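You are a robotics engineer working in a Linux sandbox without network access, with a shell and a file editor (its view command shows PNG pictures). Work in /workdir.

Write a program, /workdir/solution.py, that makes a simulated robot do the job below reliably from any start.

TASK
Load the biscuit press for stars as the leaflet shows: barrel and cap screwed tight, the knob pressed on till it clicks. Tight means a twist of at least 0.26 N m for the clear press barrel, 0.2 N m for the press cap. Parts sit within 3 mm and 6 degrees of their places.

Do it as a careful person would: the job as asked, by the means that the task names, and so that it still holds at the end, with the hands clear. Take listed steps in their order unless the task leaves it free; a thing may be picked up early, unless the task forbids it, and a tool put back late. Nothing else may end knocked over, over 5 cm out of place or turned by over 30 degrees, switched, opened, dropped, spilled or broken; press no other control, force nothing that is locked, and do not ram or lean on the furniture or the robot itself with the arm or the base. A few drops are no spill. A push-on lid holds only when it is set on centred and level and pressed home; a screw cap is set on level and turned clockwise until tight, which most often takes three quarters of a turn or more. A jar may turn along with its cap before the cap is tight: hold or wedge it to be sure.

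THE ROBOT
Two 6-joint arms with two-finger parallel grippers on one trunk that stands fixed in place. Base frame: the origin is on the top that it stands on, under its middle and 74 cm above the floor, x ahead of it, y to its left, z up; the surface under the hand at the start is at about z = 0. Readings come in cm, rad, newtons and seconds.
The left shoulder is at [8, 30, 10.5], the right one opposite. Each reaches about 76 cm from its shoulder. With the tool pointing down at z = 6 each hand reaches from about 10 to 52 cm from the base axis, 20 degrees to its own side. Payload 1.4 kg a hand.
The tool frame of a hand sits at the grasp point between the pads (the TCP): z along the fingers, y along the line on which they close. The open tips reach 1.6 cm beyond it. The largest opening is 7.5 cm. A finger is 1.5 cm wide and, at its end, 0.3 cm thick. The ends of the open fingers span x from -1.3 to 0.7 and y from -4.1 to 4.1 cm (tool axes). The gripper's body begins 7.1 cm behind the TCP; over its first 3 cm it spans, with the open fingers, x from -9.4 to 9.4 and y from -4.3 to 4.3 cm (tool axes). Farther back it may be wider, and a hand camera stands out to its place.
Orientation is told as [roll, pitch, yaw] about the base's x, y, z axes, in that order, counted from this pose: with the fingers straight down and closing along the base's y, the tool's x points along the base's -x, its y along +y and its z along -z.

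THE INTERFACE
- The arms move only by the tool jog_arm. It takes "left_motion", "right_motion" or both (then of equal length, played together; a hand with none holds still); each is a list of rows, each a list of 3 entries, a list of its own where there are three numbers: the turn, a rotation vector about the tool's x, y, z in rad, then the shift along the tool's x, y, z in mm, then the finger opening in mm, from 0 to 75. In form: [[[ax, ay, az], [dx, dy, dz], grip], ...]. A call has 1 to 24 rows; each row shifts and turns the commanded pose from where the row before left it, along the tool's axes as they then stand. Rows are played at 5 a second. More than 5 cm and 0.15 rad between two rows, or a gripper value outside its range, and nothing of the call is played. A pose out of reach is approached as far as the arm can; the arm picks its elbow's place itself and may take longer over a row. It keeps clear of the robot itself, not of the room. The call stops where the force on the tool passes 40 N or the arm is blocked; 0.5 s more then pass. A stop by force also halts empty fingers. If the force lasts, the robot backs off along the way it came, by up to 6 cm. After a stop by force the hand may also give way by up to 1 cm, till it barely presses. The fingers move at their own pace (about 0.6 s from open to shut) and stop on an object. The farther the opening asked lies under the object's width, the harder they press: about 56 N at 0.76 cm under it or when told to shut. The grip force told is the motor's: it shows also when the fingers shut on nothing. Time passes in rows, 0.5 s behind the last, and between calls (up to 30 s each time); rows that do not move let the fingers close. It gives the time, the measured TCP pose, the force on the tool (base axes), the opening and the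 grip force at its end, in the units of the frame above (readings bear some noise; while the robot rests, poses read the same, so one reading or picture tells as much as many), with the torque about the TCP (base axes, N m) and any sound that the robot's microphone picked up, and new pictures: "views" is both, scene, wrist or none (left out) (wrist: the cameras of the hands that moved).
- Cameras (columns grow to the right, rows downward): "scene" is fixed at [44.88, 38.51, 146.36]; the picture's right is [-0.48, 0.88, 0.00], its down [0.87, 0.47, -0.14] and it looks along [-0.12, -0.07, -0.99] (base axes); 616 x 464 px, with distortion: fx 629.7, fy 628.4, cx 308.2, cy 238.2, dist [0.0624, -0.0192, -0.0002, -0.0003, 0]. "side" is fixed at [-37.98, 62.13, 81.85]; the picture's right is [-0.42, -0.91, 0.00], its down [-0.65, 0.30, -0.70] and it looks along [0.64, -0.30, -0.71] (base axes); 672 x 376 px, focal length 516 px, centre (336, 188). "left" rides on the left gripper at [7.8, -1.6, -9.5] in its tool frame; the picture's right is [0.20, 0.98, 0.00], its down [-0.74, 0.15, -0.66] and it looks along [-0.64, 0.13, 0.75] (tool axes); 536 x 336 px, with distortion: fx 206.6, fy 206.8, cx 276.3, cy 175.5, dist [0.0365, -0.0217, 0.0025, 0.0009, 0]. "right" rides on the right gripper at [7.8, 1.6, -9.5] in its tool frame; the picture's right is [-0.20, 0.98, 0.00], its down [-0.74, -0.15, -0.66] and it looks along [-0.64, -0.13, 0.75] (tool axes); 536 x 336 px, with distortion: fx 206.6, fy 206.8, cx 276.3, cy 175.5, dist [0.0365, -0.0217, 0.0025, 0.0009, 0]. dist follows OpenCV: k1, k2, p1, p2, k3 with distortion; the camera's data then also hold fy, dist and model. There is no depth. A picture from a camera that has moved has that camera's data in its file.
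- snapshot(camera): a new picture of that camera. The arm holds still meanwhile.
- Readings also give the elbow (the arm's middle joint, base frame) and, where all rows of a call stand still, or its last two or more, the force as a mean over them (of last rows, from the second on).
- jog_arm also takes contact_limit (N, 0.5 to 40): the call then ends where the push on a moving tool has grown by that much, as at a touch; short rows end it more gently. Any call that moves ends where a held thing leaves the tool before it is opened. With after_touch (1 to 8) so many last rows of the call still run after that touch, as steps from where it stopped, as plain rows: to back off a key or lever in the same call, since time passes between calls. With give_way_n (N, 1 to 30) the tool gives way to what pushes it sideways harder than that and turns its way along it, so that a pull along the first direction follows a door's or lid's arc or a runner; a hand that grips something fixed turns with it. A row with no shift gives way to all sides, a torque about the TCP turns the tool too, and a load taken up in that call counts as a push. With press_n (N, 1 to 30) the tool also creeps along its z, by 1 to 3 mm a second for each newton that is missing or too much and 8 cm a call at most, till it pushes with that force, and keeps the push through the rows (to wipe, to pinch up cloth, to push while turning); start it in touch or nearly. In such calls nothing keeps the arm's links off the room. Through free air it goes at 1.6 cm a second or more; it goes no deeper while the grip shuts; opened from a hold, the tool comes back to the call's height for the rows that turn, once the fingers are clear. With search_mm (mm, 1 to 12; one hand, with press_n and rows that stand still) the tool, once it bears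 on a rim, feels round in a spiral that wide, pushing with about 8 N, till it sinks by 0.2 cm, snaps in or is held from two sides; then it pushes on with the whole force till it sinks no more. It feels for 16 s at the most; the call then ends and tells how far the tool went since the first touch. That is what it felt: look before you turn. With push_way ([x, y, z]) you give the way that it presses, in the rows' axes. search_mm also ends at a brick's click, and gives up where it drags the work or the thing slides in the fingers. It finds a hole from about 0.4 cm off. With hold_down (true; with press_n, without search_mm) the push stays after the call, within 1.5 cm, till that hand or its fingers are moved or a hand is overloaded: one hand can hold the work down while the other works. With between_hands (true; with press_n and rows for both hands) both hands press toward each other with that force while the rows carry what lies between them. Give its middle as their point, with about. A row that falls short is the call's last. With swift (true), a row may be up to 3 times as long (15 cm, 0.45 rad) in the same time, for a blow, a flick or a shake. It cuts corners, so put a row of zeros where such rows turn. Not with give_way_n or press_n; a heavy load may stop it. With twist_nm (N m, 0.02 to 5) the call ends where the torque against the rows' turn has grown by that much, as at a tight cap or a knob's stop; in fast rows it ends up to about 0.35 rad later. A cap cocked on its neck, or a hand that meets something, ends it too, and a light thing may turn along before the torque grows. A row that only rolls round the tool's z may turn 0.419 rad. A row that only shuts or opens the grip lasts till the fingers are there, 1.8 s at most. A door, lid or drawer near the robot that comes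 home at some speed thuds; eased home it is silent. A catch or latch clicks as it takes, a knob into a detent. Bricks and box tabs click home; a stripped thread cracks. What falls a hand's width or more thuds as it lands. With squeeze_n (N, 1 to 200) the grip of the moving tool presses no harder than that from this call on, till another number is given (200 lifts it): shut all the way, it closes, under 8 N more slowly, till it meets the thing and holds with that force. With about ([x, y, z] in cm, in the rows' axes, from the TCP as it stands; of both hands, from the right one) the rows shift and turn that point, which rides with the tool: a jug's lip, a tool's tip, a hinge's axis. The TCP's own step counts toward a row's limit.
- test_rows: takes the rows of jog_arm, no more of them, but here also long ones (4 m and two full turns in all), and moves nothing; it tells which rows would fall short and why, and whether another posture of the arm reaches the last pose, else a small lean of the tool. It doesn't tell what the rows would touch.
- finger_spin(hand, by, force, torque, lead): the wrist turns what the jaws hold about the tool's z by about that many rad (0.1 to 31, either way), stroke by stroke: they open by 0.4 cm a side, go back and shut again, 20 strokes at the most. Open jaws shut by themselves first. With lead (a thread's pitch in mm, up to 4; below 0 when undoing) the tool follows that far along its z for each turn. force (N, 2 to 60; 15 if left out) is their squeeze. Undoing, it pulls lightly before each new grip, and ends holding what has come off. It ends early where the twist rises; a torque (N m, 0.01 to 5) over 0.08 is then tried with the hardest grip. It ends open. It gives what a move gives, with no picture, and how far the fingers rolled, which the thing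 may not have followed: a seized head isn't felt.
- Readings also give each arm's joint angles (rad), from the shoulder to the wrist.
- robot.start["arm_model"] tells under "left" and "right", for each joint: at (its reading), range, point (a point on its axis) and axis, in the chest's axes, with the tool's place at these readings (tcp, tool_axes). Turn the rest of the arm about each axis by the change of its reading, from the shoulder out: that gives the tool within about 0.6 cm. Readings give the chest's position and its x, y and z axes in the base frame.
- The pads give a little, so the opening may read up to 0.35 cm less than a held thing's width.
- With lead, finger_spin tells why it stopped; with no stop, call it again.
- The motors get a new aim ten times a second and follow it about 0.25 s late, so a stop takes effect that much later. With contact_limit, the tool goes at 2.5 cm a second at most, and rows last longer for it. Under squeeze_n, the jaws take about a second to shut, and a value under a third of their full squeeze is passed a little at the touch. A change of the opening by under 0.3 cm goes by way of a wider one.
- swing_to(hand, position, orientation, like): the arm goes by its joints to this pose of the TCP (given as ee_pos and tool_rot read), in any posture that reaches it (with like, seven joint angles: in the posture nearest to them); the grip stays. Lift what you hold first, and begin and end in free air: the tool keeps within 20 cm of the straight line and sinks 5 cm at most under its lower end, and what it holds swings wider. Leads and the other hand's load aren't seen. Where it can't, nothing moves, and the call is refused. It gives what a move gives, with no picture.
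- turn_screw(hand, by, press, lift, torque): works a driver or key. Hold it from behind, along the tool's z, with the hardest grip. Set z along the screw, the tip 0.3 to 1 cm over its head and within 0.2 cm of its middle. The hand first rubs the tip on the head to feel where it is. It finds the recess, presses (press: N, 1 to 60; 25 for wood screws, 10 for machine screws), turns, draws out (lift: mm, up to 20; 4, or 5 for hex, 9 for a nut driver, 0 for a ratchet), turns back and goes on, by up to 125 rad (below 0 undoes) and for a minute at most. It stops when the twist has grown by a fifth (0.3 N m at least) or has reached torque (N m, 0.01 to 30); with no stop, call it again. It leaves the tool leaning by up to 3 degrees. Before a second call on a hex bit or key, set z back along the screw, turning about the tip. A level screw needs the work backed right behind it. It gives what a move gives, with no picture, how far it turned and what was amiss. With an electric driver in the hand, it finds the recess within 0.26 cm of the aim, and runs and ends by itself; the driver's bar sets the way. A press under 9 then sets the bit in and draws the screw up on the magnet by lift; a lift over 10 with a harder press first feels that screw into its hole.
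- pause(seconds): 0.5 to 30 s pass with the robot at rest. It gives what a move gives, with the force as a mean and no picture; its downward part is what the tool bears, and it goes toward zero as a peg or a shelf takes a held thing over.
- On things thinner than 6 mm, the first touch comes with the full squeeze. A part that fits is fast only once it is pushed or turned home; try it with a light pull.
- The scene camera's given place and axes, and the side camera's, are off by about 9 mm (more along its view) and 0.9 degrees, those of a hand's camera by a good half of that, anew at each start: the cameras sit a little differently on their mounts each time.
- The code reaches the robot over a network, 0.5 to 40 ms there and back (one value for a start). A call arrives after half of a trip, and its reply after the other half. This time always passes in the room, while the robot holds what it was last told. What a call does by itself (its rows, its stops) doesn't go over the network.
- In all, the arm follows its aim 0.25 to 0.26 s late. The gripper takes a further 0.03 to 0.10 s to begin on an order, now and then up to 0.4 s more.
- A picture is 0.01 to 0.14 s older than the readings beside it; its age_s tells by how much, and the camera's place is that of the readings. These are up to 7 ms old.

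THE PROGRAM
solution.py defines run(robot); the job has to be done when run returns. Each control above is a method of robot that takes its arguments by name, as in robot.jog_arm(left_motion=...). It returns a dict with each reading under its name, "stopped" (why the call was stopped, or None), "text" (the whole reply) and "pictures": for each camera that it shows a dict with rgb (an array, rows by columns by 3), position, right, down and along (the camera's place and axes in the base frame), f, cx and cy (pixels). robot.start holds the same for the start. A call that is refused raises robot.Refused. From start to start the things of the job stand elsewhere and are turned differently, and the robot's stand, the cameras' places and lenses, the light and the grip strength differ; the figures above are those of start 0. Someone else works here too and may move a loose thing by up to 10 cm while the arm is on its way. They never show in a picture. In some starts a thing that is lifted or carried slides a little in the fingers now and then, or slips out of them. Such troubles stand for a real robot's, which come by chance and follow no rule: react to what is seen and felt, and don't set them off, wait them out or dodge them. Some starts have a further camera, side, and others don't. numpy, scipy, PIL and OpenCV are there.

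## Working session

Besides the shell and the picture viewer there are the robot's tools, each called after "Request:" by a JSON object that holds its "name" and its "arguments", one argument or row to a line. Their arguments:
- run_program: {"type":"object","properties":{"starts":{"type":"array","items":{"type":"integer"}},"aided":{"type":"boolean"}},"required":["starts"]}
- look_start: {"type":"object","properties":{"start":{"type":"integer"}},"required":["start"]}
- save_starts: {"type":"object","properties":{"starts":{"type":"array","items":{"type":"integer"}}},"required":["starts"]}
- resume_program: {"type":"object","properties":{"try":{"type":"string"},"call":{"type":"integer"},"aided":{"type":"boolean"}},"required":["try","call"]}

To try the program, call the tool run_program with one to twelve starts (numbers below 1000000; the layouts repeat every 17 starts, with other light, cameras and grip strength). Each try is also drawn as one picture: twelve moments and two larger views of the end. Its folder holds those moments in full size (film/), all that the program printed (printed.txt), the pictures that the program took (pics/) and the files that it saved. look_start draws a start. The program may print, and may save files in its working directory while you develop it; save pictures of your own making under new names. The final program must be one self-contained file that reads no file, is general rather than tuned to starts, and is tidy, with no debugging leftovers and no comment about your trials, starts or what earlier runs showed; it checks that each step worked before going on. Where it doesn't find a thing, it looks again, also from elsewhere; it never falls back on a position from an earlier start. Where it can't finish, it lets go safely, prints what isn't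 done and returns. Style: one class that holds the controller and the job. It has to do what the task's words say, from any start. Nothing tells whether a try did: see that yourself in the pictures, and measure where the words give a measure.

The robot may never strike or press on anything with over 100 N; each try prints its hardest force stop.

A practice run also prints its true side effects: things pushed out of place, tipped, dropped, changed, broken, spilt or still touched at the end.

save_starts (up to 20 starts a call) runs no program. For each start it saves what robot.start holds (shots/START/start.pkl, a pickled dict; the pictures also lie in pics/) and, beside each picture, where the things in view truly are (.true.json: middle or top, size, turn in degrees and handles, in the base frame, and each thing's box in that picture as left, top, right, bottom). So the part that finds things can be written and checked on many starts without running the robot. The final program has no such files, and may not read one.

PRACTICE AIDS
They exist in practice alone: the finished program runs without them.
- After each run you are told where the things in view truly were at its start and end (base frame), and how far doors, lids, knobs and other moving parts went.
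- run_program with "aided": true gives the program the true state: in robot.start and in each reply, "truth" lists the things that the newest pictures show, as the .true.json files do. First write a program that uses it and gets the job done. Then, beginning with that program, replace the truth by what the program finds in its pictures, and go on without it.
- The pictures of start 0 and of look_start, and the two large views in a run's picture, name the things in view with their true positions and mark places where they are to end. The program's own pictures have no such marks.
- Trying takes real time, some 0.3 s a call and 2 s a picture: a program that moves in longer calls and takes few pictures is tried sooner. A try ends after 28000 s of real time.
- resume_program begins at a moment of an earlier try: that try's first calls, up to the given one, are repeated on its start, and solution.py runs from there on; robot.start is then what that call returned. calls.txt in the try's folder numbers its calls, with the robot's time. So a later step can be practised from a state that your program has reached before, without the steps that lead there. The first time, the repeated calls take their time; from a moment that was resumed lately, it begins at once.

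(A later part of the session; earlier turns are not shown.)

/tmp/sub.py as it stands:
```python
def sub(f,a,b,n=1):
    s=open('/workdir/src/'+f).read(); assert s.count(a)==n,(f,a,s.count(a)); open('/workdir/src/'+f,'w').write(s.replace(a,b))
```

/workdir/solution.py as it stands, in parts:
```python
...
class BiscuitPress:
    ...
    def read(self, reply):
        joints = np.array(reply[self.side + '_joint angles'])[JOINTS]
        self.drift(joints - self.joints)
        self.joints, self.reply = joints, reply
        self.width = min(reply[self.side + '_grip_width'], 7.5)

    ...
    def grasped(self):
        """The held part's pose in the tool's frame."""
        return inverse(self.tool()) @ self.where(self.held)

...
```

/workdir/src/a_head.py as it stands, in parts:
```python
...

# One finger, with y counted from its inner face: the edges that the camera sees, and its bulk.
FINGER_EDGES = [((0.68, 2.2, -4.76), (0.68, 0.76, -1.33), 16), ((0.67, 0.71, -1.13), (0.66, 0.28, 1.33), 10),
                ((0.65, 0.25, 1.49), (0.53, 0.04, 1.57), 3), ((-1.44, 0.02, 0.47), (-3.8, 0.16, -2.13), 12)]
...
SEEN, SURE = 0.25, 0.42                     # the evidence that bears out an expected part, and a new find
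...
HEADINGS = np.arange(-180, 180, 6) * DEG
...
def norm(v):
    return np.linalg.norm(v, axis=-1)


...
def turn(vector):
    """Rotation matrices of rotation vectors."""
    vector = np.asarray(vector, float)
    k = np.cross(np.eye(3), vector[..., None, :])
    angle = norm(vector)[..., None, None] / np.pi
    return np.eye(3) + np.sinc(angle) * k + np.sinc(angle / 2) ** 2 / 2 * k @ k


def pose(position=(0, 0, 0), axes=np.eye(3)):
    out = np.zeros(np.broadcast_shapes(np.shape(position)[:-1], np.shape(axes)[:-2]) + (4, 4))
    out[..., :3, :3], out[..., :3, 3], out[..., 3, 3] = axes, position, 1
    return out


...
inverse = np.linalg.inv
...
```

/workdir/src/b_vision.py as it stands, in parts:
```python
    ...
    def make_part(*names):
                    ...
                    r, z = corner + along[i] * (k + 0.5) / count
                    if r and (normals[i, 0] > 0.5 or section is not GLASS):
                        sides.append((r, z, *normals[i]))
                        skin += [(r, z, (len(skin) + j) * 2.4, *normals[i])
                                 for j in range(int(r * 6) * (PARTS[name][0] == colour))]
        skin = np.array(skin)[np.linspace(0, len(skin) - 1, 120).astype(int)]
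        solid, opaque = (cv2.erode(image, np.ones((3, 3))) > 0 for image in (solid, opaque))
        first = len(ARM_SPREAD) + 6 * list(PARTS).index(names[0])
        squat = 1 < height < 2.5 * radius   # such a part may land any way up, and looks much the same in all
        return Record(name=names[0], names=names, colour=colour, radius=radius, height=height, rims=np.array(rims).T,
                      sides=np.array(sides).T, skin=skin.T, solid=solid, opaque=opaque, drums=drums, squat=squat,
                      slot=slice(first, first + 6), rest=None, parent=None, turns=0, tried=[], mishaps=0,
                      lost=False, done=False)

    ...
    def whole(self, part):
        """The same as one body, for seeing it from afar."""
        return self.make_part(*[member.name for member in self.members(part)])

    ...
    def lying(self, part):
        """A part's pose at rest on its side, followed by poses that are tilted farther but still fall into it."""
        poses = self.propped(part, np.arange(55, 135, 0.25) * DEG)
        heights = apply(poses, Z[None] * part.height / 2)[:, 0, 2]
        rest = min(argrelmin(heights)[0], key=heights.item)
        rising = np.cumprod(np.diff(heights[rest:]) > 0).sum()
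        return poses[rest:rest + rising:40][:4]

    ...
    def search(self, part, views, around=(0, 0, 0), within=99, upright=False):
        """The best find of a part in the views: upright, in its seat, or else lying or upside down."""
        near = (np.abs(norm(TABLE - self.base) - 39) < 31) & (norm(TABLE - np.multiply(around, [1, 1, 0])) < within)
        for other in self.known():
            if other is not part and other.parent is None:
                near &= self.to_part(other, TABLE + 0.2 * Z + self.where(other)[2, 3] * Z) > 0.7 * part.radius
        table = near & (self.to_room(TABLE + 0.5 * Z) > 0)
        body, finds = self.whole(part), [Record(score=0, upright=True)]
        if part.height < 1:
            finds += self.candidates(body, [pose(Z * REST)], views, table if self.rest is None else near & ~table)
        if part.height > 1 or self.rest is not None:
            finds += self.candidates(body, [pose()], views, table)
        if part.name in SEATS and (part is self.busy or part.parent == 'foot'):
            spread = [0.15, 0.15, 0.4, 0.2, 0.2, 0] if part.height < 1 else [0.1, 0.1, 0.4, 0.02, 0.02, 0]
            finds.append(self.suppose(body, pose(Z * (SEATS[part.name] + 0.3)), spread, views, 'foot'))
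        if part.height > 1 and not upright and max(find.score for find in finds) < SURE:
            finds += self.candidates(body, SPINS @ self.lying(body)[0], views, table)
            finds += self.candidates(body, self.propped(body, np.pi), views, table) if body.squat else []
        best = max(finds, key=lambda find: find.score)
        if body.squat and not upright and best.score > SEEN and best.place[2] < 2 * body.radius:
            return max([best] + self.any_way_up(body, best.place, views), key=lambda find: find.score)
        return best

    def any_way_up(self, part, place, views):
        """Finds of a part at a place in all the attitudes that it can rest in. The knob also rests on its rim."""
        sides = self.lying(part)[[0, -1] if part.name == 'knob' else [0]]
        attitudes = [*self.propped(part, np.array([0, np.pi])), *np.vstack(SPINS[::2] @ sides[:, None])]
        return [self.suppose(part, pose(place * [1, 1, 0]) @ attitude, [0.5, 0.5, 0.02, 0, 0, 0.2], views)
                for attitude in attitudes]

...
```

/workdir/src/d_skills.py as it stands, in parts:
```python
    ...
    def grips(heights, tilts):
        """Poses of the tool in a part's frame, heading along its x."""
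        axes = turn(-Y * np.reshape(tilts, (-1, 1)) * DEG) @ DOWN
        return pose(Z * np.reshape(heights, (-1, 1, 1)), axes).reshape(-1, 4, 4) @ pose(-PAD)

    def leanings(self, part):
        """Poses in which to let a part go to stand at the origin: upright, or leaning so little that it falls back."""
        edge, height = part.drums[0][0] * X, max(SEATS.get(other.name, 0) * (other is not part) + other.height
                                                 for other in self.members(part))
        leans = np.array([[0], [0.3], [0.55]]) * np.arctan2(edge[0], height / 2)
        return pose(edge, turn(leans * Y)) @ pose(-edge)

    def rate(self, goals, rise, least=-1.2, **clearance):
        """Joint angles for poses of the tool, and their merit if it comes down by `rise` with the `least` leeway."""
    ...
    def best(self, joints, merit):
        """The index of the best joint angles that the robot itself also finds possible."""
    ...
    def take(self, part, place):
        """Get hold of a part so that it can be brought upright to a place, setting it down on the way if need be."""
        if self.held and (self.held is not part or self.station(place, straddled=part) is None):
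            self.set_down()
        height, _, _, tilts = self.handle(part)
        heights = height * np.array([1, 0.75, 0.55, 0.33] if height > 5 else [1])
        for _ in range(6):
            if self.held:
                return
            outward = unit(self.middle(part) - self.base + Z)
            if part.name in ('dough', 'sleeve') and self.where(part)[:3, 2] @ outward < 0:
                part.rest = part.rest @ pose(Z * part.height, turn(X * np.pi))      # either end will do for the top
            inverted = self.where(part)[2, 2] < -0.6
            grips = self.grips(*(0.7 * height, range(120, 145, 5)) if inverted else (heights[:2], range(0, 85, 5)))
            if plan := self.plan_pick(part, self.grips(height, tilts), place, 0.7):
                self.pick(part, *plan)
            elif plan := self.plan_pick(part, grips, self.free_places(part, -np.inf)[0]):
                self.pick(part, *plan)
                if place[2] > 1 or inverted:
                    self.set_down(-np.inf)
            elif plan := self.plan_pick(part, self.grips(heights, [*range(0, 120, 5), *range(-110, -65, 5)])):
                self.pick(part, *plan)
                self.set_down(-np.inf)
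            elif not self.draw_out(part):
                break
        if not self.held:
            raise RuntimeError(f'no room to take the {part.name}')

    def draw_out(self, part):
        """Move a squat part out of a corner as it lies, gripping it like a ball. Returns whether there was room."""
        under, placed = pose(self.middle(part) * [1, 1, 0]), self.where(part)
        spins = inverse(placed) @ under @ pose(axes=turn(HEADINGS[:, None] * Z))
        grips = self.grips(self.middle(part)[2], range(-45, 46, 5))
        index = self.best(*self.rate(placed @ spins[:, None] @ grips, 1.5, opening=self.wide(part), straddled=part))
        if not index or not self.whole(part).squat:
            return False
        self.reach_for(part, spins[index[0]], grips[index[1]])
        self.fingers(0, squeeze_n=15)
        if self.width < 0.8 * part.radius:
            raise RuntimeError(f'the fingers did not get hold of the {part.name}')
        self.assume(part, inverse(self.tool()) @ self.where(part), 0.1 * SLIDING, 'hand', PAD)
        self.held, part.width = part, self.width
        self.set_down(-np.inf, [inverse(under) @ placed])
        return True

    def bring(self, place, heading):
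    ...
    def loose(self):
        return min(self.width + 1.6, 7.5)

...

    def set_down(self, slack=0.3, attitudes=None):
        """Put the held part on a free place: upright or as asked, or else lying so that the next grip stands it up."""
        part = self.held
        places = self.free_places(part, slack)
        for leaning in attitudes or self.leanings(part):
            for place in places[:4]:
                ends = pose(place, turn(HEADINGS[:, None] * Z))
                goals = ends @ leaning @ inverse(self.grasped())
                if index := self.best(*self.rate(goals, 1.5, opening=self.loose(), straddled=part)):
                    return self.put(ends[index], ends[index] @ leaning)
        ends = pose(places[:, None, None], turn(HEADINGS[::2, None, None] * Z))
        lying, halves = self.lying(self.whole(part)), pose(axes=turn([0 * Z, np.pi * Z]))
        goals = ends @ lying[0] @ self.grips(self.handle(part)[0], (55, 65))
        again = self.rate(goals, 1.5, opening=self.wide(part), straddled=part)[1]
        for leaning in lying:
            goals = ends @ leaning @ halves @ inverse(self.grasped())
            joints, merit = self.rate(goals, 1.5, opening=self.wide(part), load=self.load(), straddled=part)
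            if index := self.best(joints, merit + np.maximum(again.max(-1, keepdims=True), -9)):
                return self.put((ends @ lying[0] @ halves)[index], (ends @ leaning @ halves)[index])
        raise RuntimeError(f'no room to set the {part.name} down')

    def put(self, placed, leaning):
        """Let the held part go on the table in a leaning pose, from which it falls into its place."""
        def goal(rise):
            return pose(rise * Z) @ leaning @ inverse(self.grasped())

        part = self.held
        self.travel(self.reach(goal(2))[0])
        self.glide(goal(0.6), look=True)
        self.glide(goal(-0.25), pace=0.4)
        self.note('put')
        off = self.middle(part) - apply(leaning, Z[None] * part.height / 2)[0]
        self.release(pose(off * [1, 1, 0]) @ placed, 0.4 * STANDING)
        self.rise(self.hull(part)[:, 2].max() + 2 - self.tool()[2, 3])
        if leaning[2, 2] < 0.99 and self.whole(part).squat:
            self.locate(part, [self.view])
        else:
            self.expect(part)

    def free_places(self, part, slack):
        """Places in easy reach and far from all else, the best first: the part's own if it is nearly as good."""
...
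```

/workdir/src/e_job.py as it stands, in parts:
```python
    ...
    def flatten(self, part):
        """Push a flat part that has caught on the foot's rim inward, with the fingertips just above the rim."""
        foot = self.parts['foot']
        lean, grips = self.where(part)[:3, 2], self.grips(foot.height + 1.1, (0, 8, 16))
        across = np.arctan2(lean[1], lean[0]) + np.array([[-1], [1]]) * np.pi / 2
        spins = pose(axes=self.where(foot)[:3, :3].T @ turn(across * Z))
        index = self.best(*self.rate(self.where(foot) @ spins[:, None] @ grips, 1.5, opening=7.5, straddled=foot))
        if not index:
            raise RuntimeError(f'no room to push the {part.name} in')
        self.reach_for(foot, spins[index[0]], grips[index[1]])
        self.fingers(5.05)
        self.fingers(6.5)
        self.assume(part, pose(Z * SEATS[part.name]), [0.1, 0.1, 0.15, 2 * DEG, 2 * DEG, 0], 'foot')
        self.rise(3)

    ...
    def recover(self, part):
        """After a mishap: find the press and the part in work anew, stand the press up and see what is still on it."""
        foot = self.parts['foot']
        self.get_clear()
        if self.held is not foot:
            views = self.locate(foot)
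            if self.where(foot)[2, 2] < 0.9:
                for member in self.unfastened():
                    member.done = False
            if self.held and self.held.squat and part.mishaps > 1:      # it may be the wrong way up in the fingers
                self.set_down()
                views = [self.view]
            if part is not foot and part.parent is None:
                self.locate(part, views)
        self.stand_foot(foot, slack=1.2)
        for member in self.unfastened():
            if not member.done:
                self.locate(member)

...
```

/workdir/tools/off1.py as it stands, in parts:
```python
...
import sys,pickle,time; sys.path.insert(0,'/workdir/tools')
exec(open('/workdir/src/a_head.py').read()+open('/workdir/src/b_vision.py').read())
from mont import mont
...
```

```bash
cd /workdir && cat /tmp/sub.py && cat tools/fake.py && cat par.sh && cat exp11.py && cat final.py
```

```text
def sub(f,a,b,n=1):
    s=open('/workdir/src/'+f).read(); assert s.count(a)==n,(f,a,s.count(a)); open('/workdir/src/'+f,'w').write(s.replace(a,b))
# kinematic stand-in for the robot: checks planning only.  fake.py N... (N>=100: layout N%17 with shuffled parts)
import sys,os,glob,json,pickle
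exec(''.join(open(f).read() for f in sorted(glob.glob('/workdir/src/[a-z]_*.py')))+open('/workdir/tools/shim.py').read())
def things(s):
    T={}
    for f in glob.glob(f'/workdir/shots/{s%17}/pics/*.true.json'):
        for t in json.load(open(f))['things']: T[NAMES.get(t['name'],t['name'])]=t
    if s>=100:
        rng=np.random.default_rng(s); placed=[]
        for n in ('foot','barrel','dough','plunger','cap','sleeve','knob'):
            while True:
                c=np.array([rng.uniform(2,44),rng.uniform(2,39)])
                if n=='dough' and rng.random()<.5: c=np.array([rng.uniform(58,68),rng.uniform(2,38)])
                if 18<norm(c-[6,30])<67.5 and norm(c)>11 and all(norm(c-p)>8 for p in placed) and not(abs(c[0]-T['disc rest']['centre'][0])<8 and c[1]>2) and c[1]>T['leaflet']['centre'][1]+9.65+7: break
            placed.append(c); T[n]=dict(T[n],centre=[*c,0],tilt=0,foot_top_z=[0,0])
    return T
class Fake:
    class Refused(Exception): pass
    def __init__(s,n):
        s.start=pickle.load(open(f'/workdir/shots/{n%17}/start.pkl','rb')); s.n=n; s.T=things(n); s.start.setdefault('stopped',None); s.start.setdefault('text','')
        s.A={k:Record(B=BiscuitPress(s,k),w=7.5) for k in ('left','right')}; s.t=0; s.calls=0; s.pics=0; s.q3=9
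        for a in s.A.values(): a.q=a.B.joints; a.T=a.B.reading(a.q); a.B.limits[2,0]=.35
    def reply(s,text='',pic=False):
        o={'stopped':None,'text':text,'time_s':s.t,'pictures':{},'heard':'snap'}
        for k,a in s.A.items(): o.update({k+'_joint angles':np.insert(a.q,2,0),k+'_grip_width':a.w,k+'_ft_force':np.zeros(3),k+'_wrist_torque':np.zeros(3),k+'_ee_pos':a.T[:3,3],k+'_grasp_force':0})
        return o
    def jog_arm(s,left_motion=None,right_motion=None,views=None,**kw):
        rows=left_motion or right_motion; a=s.A['left' if left_motion else 'right']
        assert 1<=len(rows)<=24; text=''; s.calls+=1; s.pics+=bool(views)
        for r,d,g in rows:
            assert norm(np.array(r))<=0.15 and norm(np.array(d))<=50 and 0<=g<=75,(r,d,g)
            a.T=a.T@pose(np.array(d)/10,turn(r)); q,room=a.B.solve(a.T,a.q); s.t+=.2
            if room<-1e-3: text='out of reach'; a.q=np.clip(q,*a.B.limits.T); a.T=a.B.reading(a.q); print('  short',room,q); break
            if a.B.leeway(q)<0: text='out of reach'; a.T=a.B.reading(a.q); print('  self',a.B.leeway(q),q); break
            a.q=q; s.q3=min(s.q3,q[2])
            if g: a.w=g/10
            elif 'squeeze_n' in kw:
                f=sys._getframe()
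                while f.f_code.co_name not in('shut','hold'): f=f.f_back
                a.w=f.f_locals['self'].handle(f.f_locals['part'])[1] if 'part' in f.f_locals else 5.95
        s.t+=.5; return s.reply(text,views)
    def snapshot(s,camera): s.pics+=1; return {'pictures':{}}
    def test_rows(s,left_motion):
        a=s.A['left']; T,q=a.T,a.q; s.tests=getattr(s,'tests',0)+1; assert len(left_motion)<=24
        assert sum(norm(np.array(d)) for r,d,g in left_motion)<4000 and sum(norm(np.array(r)) for r,d,g in left_motion)<4*np.pi
        for r,d,g in left_motion:
            T=T@pose(np.array(d)/10,turn(r)); q,room=a.B.solve(T)
            if room>0 and a.B.leeway(q)<0: return {'text':'short','left hand would fall short':'row %d (x)'%len(left_motion)}
        return {'text':'every row is in reach'}
class Blind(Dev):
    def look(s,reply=None): s.view=Record(shown={n:1 for n in PARTS},joints=s.joints,free=np.ones((336,536),bool))
    def survey(s):
        s.look(); s.robot.truth=s.robot.r.T; s.seed(); t=s.robot.truth['barrel']
        if t['tilt']>0: s.assume(s.parts['barrel'],pose([*t['centre'][:2],0],turn(Z*float(os.environ.get('H',220))*DEG))@s.lying(s.parts['barrel'])[0],STANDING)
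        if os.environ.get('LIE'):
            rng=np.random.default_rng(s.robot.r.n); p=s.parts[rng.choice(['barrel','dough','plunger','sleeve','knob'])]; c=s.middle(p)*[1,1,0]; s.lie=p.name
            for k in range(200):
                s.assume(p,pose(c+k*0.03*rng.normal(size=3)*[1,1,0],turn(Z*rng.uniform(0,7)))@s.lying(p)[0],STANDING); h=s.hull(p)
                if s.to_room(h).min()>.3 and all(s.to_part(o,h).min()>.3 for o in s.known() if o is not p): break
        if os.environ.get('INV'):
            n,t=os.environ['INV'].split(','); p=s.parts[n]; rng=np.random.default_rng(s.robot.r.n); s.assume(p,pose(s.middle(p)*[1,1,0],turn(Z*rng.uniform(0,7)))@s.propped(p,float(t)*DEG)[0],STANDING)
        s.glide(pose(Z*3.5)@s.tool()); s.play([s.reach(pose(Z*16.3)@s.viewpoint(*SURVEY[-1]))[0]]); s.picks=[]
    def hangs(s): s.rise(2.5); return True
    def locate(s,part,views=()): return views
    def pick(s,part,spin,grip):
        s.A0=s.reach(s.where(part)@spin@grip)[0]; super().pick(part,spin,grip); s.picks.append('%s%.0f'%(part.name[:2],np.arctan2(grip[0,2],-grip[2,2])/DEG)+('' if abs((h:=apply(grip,PAD[None])[0,2])-s.handle(part)[0])<.1 else '@%.1f'%h)+('' if (l:=s.leeway(s.A0))>1.3 else '(%.1f)'%l))
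    def put(s,placed,leaning): super().put(placed,leaning); s.picks.append('put%.0f'%(np.arccos(min(1,leaning[2,2]))/DEG))
    def say(s,*a):
        if VERB or 'FAILED' in a[0]: print('   ',*[str(x)[:150] for x in a])
    def checkpoint(s,tag): s.tag=tag
    def twist(s): s.tw=getattr(s,'tw',0)+0.025; return s.tw
VERB=bool(os.environ.get('V')); SEED=False
if __name__=='__main__':
    os.chdir('/tmp'); FRICTION*=0; LASH*=0; STIFFNESS=STIFFNESS*1e6
    for n in map(int,sys.argv[1:]):
        t0=time.time(); f=Fake(n); d=Blind(Logged(f)); d.work()
        print(n,f.calls,f.pics,f.tests,round(f.t),round(time.time()-t0),d.where(d.parts['foot'])[:2,3],'q3 %.2f'%f.q3,*d.picks,getattr(d,'lie',''),flush=True)
#!/bin/bash
# par.sh script args... : two at a time
s=$1; shift; printf '%s\n' "$@" | OMP_NUM_THREADS=1 OPENBLAS_NUM_THREADS=1 xargs -P2 -n1 python3 $s 2>&1
SEED=False
class Rough(Dev):
    def put(s,placed,leaning):
        try: super().put(placed,leaning)
        finally: s.note('TEST after put %.0f'%(np.arccos(min(1,leaning[2,2]))/DEG),s.busy.name)
    def suppose(s,part,local,*a):
        f=super().suppose(part,local,*a); s.hyp=getattr(s,'hyp',[])+['%d:%.2f'%(np.arccos(np.clip(local[2,2],-1,1))/DEG+.5,f.score)]; return f
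    def search(s,part,*a,**k):
        s.hyp=[]; f=super().search(part,*a,**k)
        if not k: s.say('TEST hyp',part.name,'true',s.robot.truth.get(part.name,{}).get('tilt'),*[h for h in s.hyp if float(h.split(':')[1])>.25])
        return f
    def draw_out(s,part): s.say('TEST draw out'); return super().draw_out(part)
    def trial(s,name,high,count):
        p=s.busy=s.parts[name]; s.watch=[name]; drops=0
        for k in range(8):
            try:
                if p.lost or k and not s.held: s.get_clear(); s.locate(p); s.note('TEST located',name)
                spot=s.base+revolve(27,high,-32*DEG)
                s.take(p,spot); s.note('TEST holding',name)
                if drops==count: s.set_down(); s.get_clear(); s.locate(p); return
                s.travel(s.reach(s.bring(spot,s.station(spot)))[0]); s.note('TEST aloft',name)
                drops+=1; s.held=None; s.fingers(7.5); s.fingers(7.5); s.fingers(7.5)
                s.assume(p,pose(s.middle(p)*[1,1,0]),0.1*STANDING); p.lost=True
            except RuntimeError as e:
                s.note(f'FAILED {e}')
                if 'no room' in str(e): return
def run(robot):
    r=Logged(robot); d=Rough(r)
    try: d.survey(); d.trial('knob',14,2); d.trial('cap',12,1); d.trial('sleeve',14,1)
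    except Exception: d.say(traceback.format_exc()); print(traceback.format_exc()[-300:])
    finally: pickle.dump(r.log,open('log.pkl','wb'))
import glob,re,ast
parts=[open(f).read().strip('\n') for f in sorted(glob.glob('/workdir/src/[a-z]_*.py'))]
s='\n\n'.join(parts)+'\n'
s=''.join(l for l in s.splitlines(True) if not re.match(r'\s*self\.(note|tested|checkpoint)\(',l))
t=ast.parse(s)
open('/workdir/solution.py','w').write(s)
names=[n.id for n in ast.walk(t) if isinstance(n,ast.Name) and isinstance(n.ctx,ast.Load)]+[n.attr for n in ast.walk(t) if isinstance(n,ast.Attribute) and isinstance(n.ctx,ast.Load)]
for n in ast.walk(t):
    if isinstance(n,ast.FunctionDef):
        if n.name not in names and n.name not in('run','__init__'): print('unused function',n.name)
        loads={m.id for m in ast.walk(n) if isinstance(m,ast.Name) and isinstance(m.ctx,ast.Load)}
        for m in ast.walk(n):
            if isinstance(m,ast.Name) and isinstance(m.ctx,ast.Store) and m.id not in loads and m.id!='_': print('unused local',n.name,m.id)
        for a in n.args.args:
            if a.arg not in loads and a.arg!='self': print('unused arg',n.name,a.arg)
for n in t.body:
    if isinstance(n,ast.Assign):
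        for m in ast.walk(n.targets[0]):
            if isinstance(m,ast.Name) and m.id not in names: print('unused const',m.id)
defined={n.name for n in ast.walk(t) if isinstance(n,ast.FunctionDef)}|{n.attr for n in ast.walk(t) if isinstance(n,ast.Attribute) and isinstance(n.ctx,ast.Store)}
for n in ast.walk(t):
    if isinstance(n,ast.Attribute) and isinstance(n.value,ast.Name) and n.value.id=='self':
        if n.attr not in defined: print('undefined',n.attr)
        if n.attr not in names: print('unused attr',n.attr)
print(len(s.splitlines()),'lines')
```

```bash
cd /workdir && cat > /tmp/e1.py <<'EOF'
exec(open('/tmp/sub.py').read())
sub('b_vision.py', """        squat = 1 < height < 2.5 * radius   # such a part may land any way up, and looks much the same in all
""", "")
sub('b_vision.py', """solid=solid, opaque=opaque, drums=drums, squat=squat,
                      slot=slice(first, first + 6), rest=None, parent=None, turns=0, tried=[], mishaps=0,
                      lost=False, done=False)""", """solid=solid, opaque=opaque, drums=drums,
                      slot=slice(first, first + 6), rest=None, parent=None, turns=0, tried=[], mishaps=0,
                      lost=False, done=False)""")
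sub('a_head.py', """
# One finger, with y""", """SQUAT = 'cap', 'sleeve', 'knob'              # these may land any way up, and look much the same in all

# One finger, with y""")
sub('b_vision.py', """views, table) if body.squat else []""", """views, table) if part.name in SQUAT else []""")
sub('b_vision.py', """        if body.squat and not upright and best.score > SEEN and best.place[2] < 2 * body.radius:
            return max([best] + self.any_way_up(body, best.place, views), key=lambda find: find.score)
""", """        if part.name in SQUAT and not upright and best.score > SEEN and best.place[2] < 2 * body.radius:
            # The upright outline fits other attitudes fairly well too, so it has to win by a margin.
            finds = [best] + self.any_way_up(body, best.place, views)
            return max(finds, key=lambda find: find.score - 0.08 * find.upright)
""")
sub('d_skills.py', """self.grips(*(0.7 * height, range(120, 145, 5))""", """self.grips(*(height - 0.9, range(120, 145, 5))""")
sub('d_skills.py', """            elif not self.draw_out(part):
""", """            elif part.name not in SQUAT or not self.draw_out(part):
""")
sub('d_skills.py', """        if not index or not self.whole(part).squat:
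""", """        if not index:
""")
sub('d_skills.py', """        self.set_down(-np.inf, [inverse(under) @ placed])
        return True
""", """        places = self.free_places(part, -np.inf)
        return self.stand(places[norm(places - under[:3, 3]) > 6], [inverse(under) @ placed])
""")
sub('d_skills.py', """    def set_down(self, slack=0.3, attitudes=None):
        \"\"\"Put the held part on a free place: upright or as asked, or else lying so that the next grip stands it up.\"\"\"
        part = self.held
        places = self.free_places(part, slack)
        for leaning in attitudes or self.leanings(part):
            for place in places[:4]:
                ends = pose(place, turn(HEADINGS[:, None] * Z))
                goals = ends @ leaning @ inverse(self.grasped())
                if index := self.best(*self.rate(goals, 1.5, opening=self.loose(), straddled=part)):
                    return self.put(ends[index], ends[index] @ leaning)
""", """    def stand(self, places, leanings):
        \"\"\"Put the held part on one of the first few places in one of some poses. Returns whether there was room.\"\"\"
        for leaning in leanings:
            for place in places[:4]:
                ends = pose(place, turn(HEADINGS[:, None] * Z))
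                goals = ends @ leaning @ inverse(self.grasped())
                if index := self.best(*self.rate(goals, 1.5, opening=self.loose(), straddled=self.held)):
                    self.put(ends[index], ends[index] @ leaning)
                    return True
        return False

    def set_down(self, slack=0.3):
        \"\"\"Put the held part on a free place: upright, or else lying so that the next grip stands it up.\"\"\"
        part = self.held
        places = self.free_places(part, slack)
        if self.stand(places, self.leanings(part)):
            return
""")
sub('d_skills.py', """                return self.put((ends @ lying[0] @ halves)[index], (ends @ leaning @ halves)[index])
""", """                self.put((ends @ lying[0] @ halves)[index], (ends @ leaning @ halves)[index])
                return
""")
sub('d_skills.py', """leaning[2, 2] < 0.99 and self.whole(part).squat:""", """leaning[2, 2] < 0.99 and part.name in SQUAT:""")
sub('e_job.py', """            if self.held and self.held.squat and part.mishaps > 1:      # it may be the wrong way up in the fingers
""", """            if self.held is part and part.name in SQUAT and part.mishaps > 1:   # it may be held the wrong way up
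""")
EOF
python3 /tmp/e1.py && grep -n squat src/*.py; sed -i "s/while f.f_code.co_name not in('shut','hold'): f=f.f_back/while f.f_code.co_name not in('shut','hold','draw_out'): f=f.f_back/" tools/fake.py; python3 final.py; awk 'length>120' solution.py; grep -n "def draw_out" -A20 src/d_skills.py
```

```text
src/d_skills.py:255:        """Move a squat part out of a corner as it lies, gripping it like a ball. Returns whether there was room."""
1729 lines
254:    def draw_out(self, part):
255-        """Move a squat part out of a corner as it lies, gripping it like a ball. Returns whether there was room."""
256-        under, placed = pose(self.middle(part) * [1, 1, 0]), self.where(part)
257-        spins = inverse(placed) @ under @ pose(axes=turn(HEADINGS[:, None] * Z))
258-        grips = self.grips(self.middle(part)[2], range(-45, 46, 5))
259-        index = self.best(*self.rate(placed @ spins[:, None] @ grips, 1.5, opening=self.wide(part), straddled=part))
260-        if not index:
261-            return False
262-        self.reach_for(part, spins[index[0]], grips[index[1]])
263-        self.fingers(0, squeeze_n=15)
264-        if self.width < 0.8 * part.radius:
265-            raise RuntimeError(f'the fingers did not get hold of the {part.name}')
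266-        self.assume(part, inverse(self.tool()) @ self.where(part), 0.1 * SLIDING, 'hand', PAD)
267-        self.held, part.width = part, self.width
268-        places = self.free_places(part, -np.inf)
269-        return self.stand(places[norm(places - under[:3, 3]) > 6], [inverse(under) @ placed])
270-
271-    def bring(self, place, heading):
272-        """The tool's pose that sets the held part upright at a place."""
273-        return pose(place, turn(np.multiply.outer(heading, Z))) @ inverse(self.grasped())
274-
```

```bash
cd /workdir && time (./par.sh tools/fake.py 0 1 2 3 4 5 6 7 8 9 10 11 12 13 14 15 16 | grep 'q3\|Stopped\|Error\|FAILED' | cut -c1-200)
```

```text
1 318 129 24 471 14 [31.36 17.88] q3 0.53 fo10 put0 st0 ri0 ba16 put0 do55 put0 do22 pl22 ca21 put0 sl24 kn0 put0 kn26 
0 318 129 24 475 16 [31.36 17.88] q3 0.85 fo10 put0 st0 ri0 ba90@3.3 put90 ba65 put0 ba16 put0 do26 pl22 ca24 put0 sl24 kn30 
2 306 122 22 455 12 [31.36 17.88] q3 0.58 fo10 put0 st0 ri0 ba16 put0 do55 put0 do22 pl22 ca24 put0 sl24 kn26 
3 309 122 22 464 12 [31.36 17.88] q3 0.53 st0 ri0 ba16 put0 do30 pl22 ca0(1.1) put0 ca24 put0 sl0 put0 sl24 kn26 
4 299 115 20 446 10 [31.36 17.88] q3 0.71 fo10 put0 st0 ri0 ba16 put0 do22 pl22 ca24 put0 sl21 kn26 
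5 301 115 20 452 10 [31.36 17.88] q3 0.86 fo10 put0 st0 ri0 ba16 put0 do22 pl22 ca24(1.2) put0 sl24 kn26 
6 308 122 22 461 12 [31.94 31.81] q3 0.53 fo10 put0 st0 ri0 ba16 put0 do34 pl22 ca24 put0 sl0 put0 sl24 kn26 
7 295 115 20 443 10 [23.99  8.55] q3 0.53 fo30 put0 st0 ri0 ba16 put0 do38 pl22 ca24 put0 sl24 kn26 
8 296 115 20 451 10 [31.36 17.88] q3 0.74 fo10 put0 st0 ri0 ba16 put0 do26 pl22 ca27 put0 sl24 kn26 
9 286 108 18 434 10 [31.36 17.88] q3 0.71 st0 ri0 ba16 put0 do22 pl22 ca27 put0 sl24 kn30 
10 290 110 18 436 9 [31.36 17.88] q3 0.54 st0 ri0 ba16 put0 do26 pl22 ca24 put0 sl24 kn26 
11 298 115 20 445 10 [31.36 17.88] q3 0.53 fo10 put0 st0 ri0 ba16 put0 do34 pl22 ca24(1.3) put0 sl30 kn26 
12 296 115 20 437 9 [24.7  11.94] q3 0.76 fo10 put0 st0 ri0 ba16 put0 do26 pl22(1.3) ca27 put0 sl24 kn26 
13 299 115 20 456 10 [22.72 10.08] q3 0.75 fo10 put0 st0 ri0 ba16 put0 do22 pl22 ca24(1.3) put0 sl24 kn26 
15 299 115 20 449 9 [32.93 31.88] q3 0.52 fo10 put0 st0 ri0 ba16 put0 do38 pl22 ca21(1.1) put0 sl24 kn26 
14 318 129 24 472 11 [31.36 17.88] q3 0.56 fo10 put0 st0 ri0 ba16 put0 do45 put0 do22 pl22 ca24 put0 sl24 kn0 put0 kn26 
16 296 115 20 452 9 [32.93 31.88] q3 0.56 fo10 put0 st16 ri8 ba16 put0 do38 pl22 ca27 put0 sl24 kn26 
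real	1m41.564s
user	3m9.452s
sys	0m1.843s
```

```bash
cd /workdir && for v in knob,180 cap,180; do echo == $v; INV=$v ./par.sh tools/fake.py 0 2 3 5 7 9 11 13 | grep 'q3\|Stopped\|Error\|FAILED' | sed 's/.*pl2/pl2/' | cut -c1-200; done
```

```text
== knob,180
pl22 ca24 put0 sl24 kn140@1.7 put100 kn50 put11 kn26 
pl22 ca24 put0 sl24 kn140@1.7 put100 kn55 put11 kn26 
pl22 ca0(1.1) put0 ca24 put0 sl0 put0 sl24 kn140@1.7 put100 kn50 put11 kn26 
pl22 ca24(1.2) put0 sl24 kn140@1.7 put100 kn45 put0 kn26 
pl22 ca24 put0 sl24 kn140@1.7 put100 kn45 put0 kn26 
pl22 ca27 put0 sl24 kn140@1.7(1.2) put100 kn55 put11 kn26 
pl22 ca24(1.3) put0 sl30 kn140@1.7 put100 kn50 put11 kn26 
pl22 ca24(1.3) put0 sl24 kn140@1.7 put100 kn55 put11 kn26 
== cap,180
pl22 ca135@0.6 put90 ca70 put36 ca24 put0 sl24 kn26 
pl22 ca135@0.6 put90 ca70 put36 ca27 put0 sl24 kn30 
pl22 ca135@0.6(1.3) put90 ca65 put36 ca24 put0 sl0 put0 sl24 kn26 
pl22 ca135@0.6 put90 ca70 put36 ca24 put0 sl24 kn26 
pl22 ca135@0.6 put90 ca70 put36 ca24 put0 sl24 kn26 
pl22 ca135@0.6 put90 ca70 put36 ca24 put0 sl24 kn30 
pl22 ca135@0.6 put90 ca70 put36 ca24 put0 sl30 kn26 
pl22 ca135@0.6 put90 ca65 put36 ca24 put0 sl24 kn26 
```

```bash
cd /workdir && ls runs | tail -32 | tr '\n' ' '; ./build.sh exp11.py; cat build.sh
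```

```text
037_start207 038_start207 039_start207 040_start207 041_start12 041_start4 041_start5 041_start9 042_start12 042_start13 042_start4 042_start5 043_start300 043_start301 043_start302 043_start303 043_start304 043_start305 043_start306 043_start307 043_start308 043_start309 044_start0 044_start2 044_start3 044_start5 045_start0 045_start2 045_start3 045_start5 045_start7 045_start9 #!/bin/bash
cd /workdir; cat src/[a-z]_*.py tools/shim.py $1 > solution.py; python3 -m pyflakes solution.py 2>/dev/null | head; python3 -c "import ast;ast.parse(open('solution.py').read())"
```

Request:
{"name": "run_program", "arguments": {
  "starts": [2,5,9,13],
  "aided": true
}}

```text
start 2: the program ran to its end; ended at 677 s after 383 calls; force stops 0; side effects: none; picture: runs/046_start2/film.png
truly, at the start (base frame, cm): press foot middle [34.9, 27.2, 1.6], turned 87.0 degrees; star disc middle [50.5, 20.2, 2.0], turned 177.0 degrees; sealing ring middle [51.2, 35.0, 2.0], turned 177.0 degrees; roll of chilled dough middle [67.6, 6.9, 4.5], turned 87.0 degrees; plunger middle [16.2, 17.6, 5.0], turned 37.0 degrees; brass stop sleeve middle [26.8, 31.3, 1.1], turned 95.0 degrees; clear press barrel middle [31.7, 16.3, 5.5], turned -22.0 degrees; press cap middle [20.6, 38.2, 1.4], turned 57.0 degrees; palm knob middle [26.0, 8.0, 1.7], turned -10.0 degrees; clover disc middle [50.8, 27.6, 2.0], turned 177.0 degrees; disc rest middle [50.7, 23.9, 0.9], turned 87.0 degrees; leaflet middle [33.2, -10.0, 13.3], turned -170.0 degrees; ribbon disc middle [50.2, 12.8, 2.0], turned 177.0 degrees; dough dish middle [63.0, 15.5, 0.5], turned -180.0 degrees
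truly, at the end (base frame, cm): press foot middle [35.1, 27.1, 1.6], turned 88.0 degrees; star disc middle [50.5, 20.2, 2.0], turned 177.0 degrees; sealing ring middle [51.2, 35.0, 2.0], turned 177.0 degrees; roll of chilled dough middle [67.6, 6.9, 4.5], turned 87.0 degrees; plunger middle [15.9, 17.6, 5.0], turned 39.0 degrees; brass stop sleeve middle [26.3, 33.4, 1.1], turned 33.0 degrees; clear press barrel middle [31.7, 16.3, 5.5], turned -22.0 degrees; press cap middle [36.4, 36.2, 1.4], turned -37.0 degrees; palm knob middle [25.2, 7.3, 1.7], turned 140.0 degrees; clover disc middle [50.8, 27.6, 2.0], turned 177.0 degrees; disc rest middle [50.7, 23.9, 0.9], turned 87.0 degrees; leaflet middle [33.2, -10.0, 13.3], turned -170.0 degrees; ribbon disc middle [50.2, 12.8, 2.0], turned 177.0 degrees; dough dish middle [63.0, 15.5, 0.5], turned -180.0 degrees

start 5: the program ran to its end; ended at 238 s after 144 calls; force stops 0; side effects: none; picture: runs/046_start5/film.png
truly, at the start (base frame, cm): press foot middle [29.1, 37.6, 1.6], turned -19.0 degrees; star disc middle [46.4, 20.7, 2.0], turned 179.0 degrees; sealing ring middle [46.5, 35.5, 2.0], turned 179.0 degrees; roll of chilled dough middle [36.1, 19.5, 4.5], turned -67.0 degrees; plunger middle [18.9, 38.1, 5.0], turned 103.0 degrees; brass stop sleeve middle [18.8, 2.3, 1.1], turned 173.0 degrees; clear press barrel middle [33.2, 27.1, 5.5], turned 100.0 degrees; press cap middle [6.1, 12.2, 1.4], turned 85.0 degrees; palm knob middle [26.3, 27.6, 1.7], turned -11.0 degrees; clover disc middle [46.4, 28.1, 2.0], turned 179.0 degrees; disc rest middle [46.4, 24.4, 0.9], turned 89.0 degrees; ribbon disc middle [46.3, 13.3, 2.0], turned 179.0 degrees; leaflet middle [45.1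, -7.1, 13.3], turned -175.0 degrees; dough dish middle [63.0, 15.5, 0.5], turned -180.0 degrees
truly, at the end (base frame, cm): press foot middle [29.1, 37.6, 1.6], turned -19.0 degrees; star disc middle [46.4, 20.7, 2.0], turned 179.0 degrees; sealing ring middle [46.5, 35.5, 2.0], turned 179.0 degrees; roll of chilled dough middle [36.2, 19.5, 4.5], turned -67.0 degrees; plunger middle [18.9, 38.1, 5.0], turned 103.0 degrees; brass stop sleeve middle [30.4, 9.6, 1.1], turned -22.0 degrees; clear press barrel middle [33.2, 27.1, 5.5], turned 100.0 degrees; press cap middle [22.5, 12.6, 1.4], turned 132.0 degrees; palm knob middle [33.4, 22.6, 1.7], turned 57.0 degrees; clover disc middle [46.4, 28.1, 2.0], turned 179.0 degrees; disc rest middle [46.4, 24.4, 0.9], turned 89.0 degrees; ribbon disc middle [46.3, 13.3, 2.0], turned 179.0 degrees; leaflet middle [45.1, -7.1, 13.3], turned -175.0 degrees; dough dish middle [63.0, 15.5, 0.5], turned -180.0 degrees

start 9: the program ran to its end; ended at 341 s after 227 calls; force stops 0; side effects: none; picture: runs/046_start9/film.png
truly, at the start (base frame, cm): press foot middle [27.3, 24.8, 1.6], turned -68.0 degrees; star disc middle [52.8, 18.3, 2.0], turned 180.0 degrees; sealing ring middle [52.8, 33.1, 2.0], turned 180.0 degrees; roll of chilled dough middle [42.9, 20.1, 4.5], turned 152.0 degrees; plunger middle [32.6, 11.1, 5.0], turned -121.0 degrees; brass stop sleeve middle [41.0, 11.2, 1.1], turned -69.0 degrees; clear press barrel middle [16.4, 23.6, 5.5], turned -30.0 degrees; press cap middle [32.0, 37.5, 1.4], turned 70.0 degrees; palm knob middle [3.8, 10.9, 1.7], turned -104.0 degrees; clover disc middle [52.8, 25.7, 2.0], turned 180.0 degrees; disc rest middle [52.8, 22.0, 0.9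], turned 90.0 degrees; leaflet middle [42.8, -7.3, 13.3], turned 173.0 degrees; ribbon disc middle [52.8, 10.9, 2.0], turned 180.0 degrees; dough dish middle [63.0, 15.5, 0.5], turned 180.0 degrees
truly, at the end (base frame, cm): press foot middle [27.3, 24.8, 1.6], turned -68.0 degrees; star disc middle [52.8, 18.3, 2.0], turned 180.0 degrees; sealing ring middle [52.8, 33.1, 2.0], turned 180.0 degrees; roll of chilled dough middle [42.9, 20.1, 4.5], turned 152.0 degrees; plunger middle [33.3, 11.5, 5.0], turned 3.0 degrees; brass stop sleeve middle [26.2, 34.2, 1.1], turned 180.0 degrees; clear press barrel middle [16.3, 23.6, 5.5], turned -30.0 degrees; press cap middle [35.8, 32.0, 1.4], turned 152.0 degrees; palm knob middle [20.7, 12.4, 1.7], turned 110.0 degrees; clover disc middle [52.8, 25.7, 2.0], turned 180.0 degrees; disc rest middle [52.8, 22.0, 0.9], turned 90.0 degrees; leaflet middle [42.8, -7.3, 13.3], turned 173.0 degrees; ribbon disc middle [52.8, 10.9, 2.0], turned 180.0 degrees; dough dish middle [63.0, 15.5, 0.5], turned 180.0 degrees

start 13: the program ran to its end; ended at 444 s after 312 calls; force stops 4, the hardest at 56 N; side effects: none; picture: runs/046_start13/film.png
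truly, at the start (base frame, cm): press foot middle [43.5, 37.4, 1.6], turned 126.0 degrees; star disc middle [47.9, 11.9, 2.0], turned 166.0 degrees; sealing ring middle [51.3, 26.3, 2.0], turned 166.0 degrees; roll of chilled dough middle [35.3, 10.0, 4.5], turned -169.0 degrees; plunger middle [21.4, 14.2, 5.0], turned 109.0 degrees; brass stop sleeve middle [30.0, 28.6, 1.1], turned 79.0 degrees; clear press barrel middle [30.5, 35.2, 5.5], turned -10.0 degrees; press cap middle [21.5, 32.4, 1.4], turned -164.0 degrees; palm knob middle [33.8, 21.3, 1.7], turned -26.0 degrees; clover disc middle [49.6, 19.1, 2.0], turned 166.0 degrees; disc rest middle [48.7, 15.5, 0.9], turned 76.0 degrees; leaflet middle [30.9, -12.5, 13.3], turned 174.0 degrees; ribbon disc middle [46.1, 4.7, 2.0], turned 166.0 degrees; dough dish middle [63.0, 15.5, 0.5], turned -180.0 degrees
truly, at the end (base frame, cm):
```

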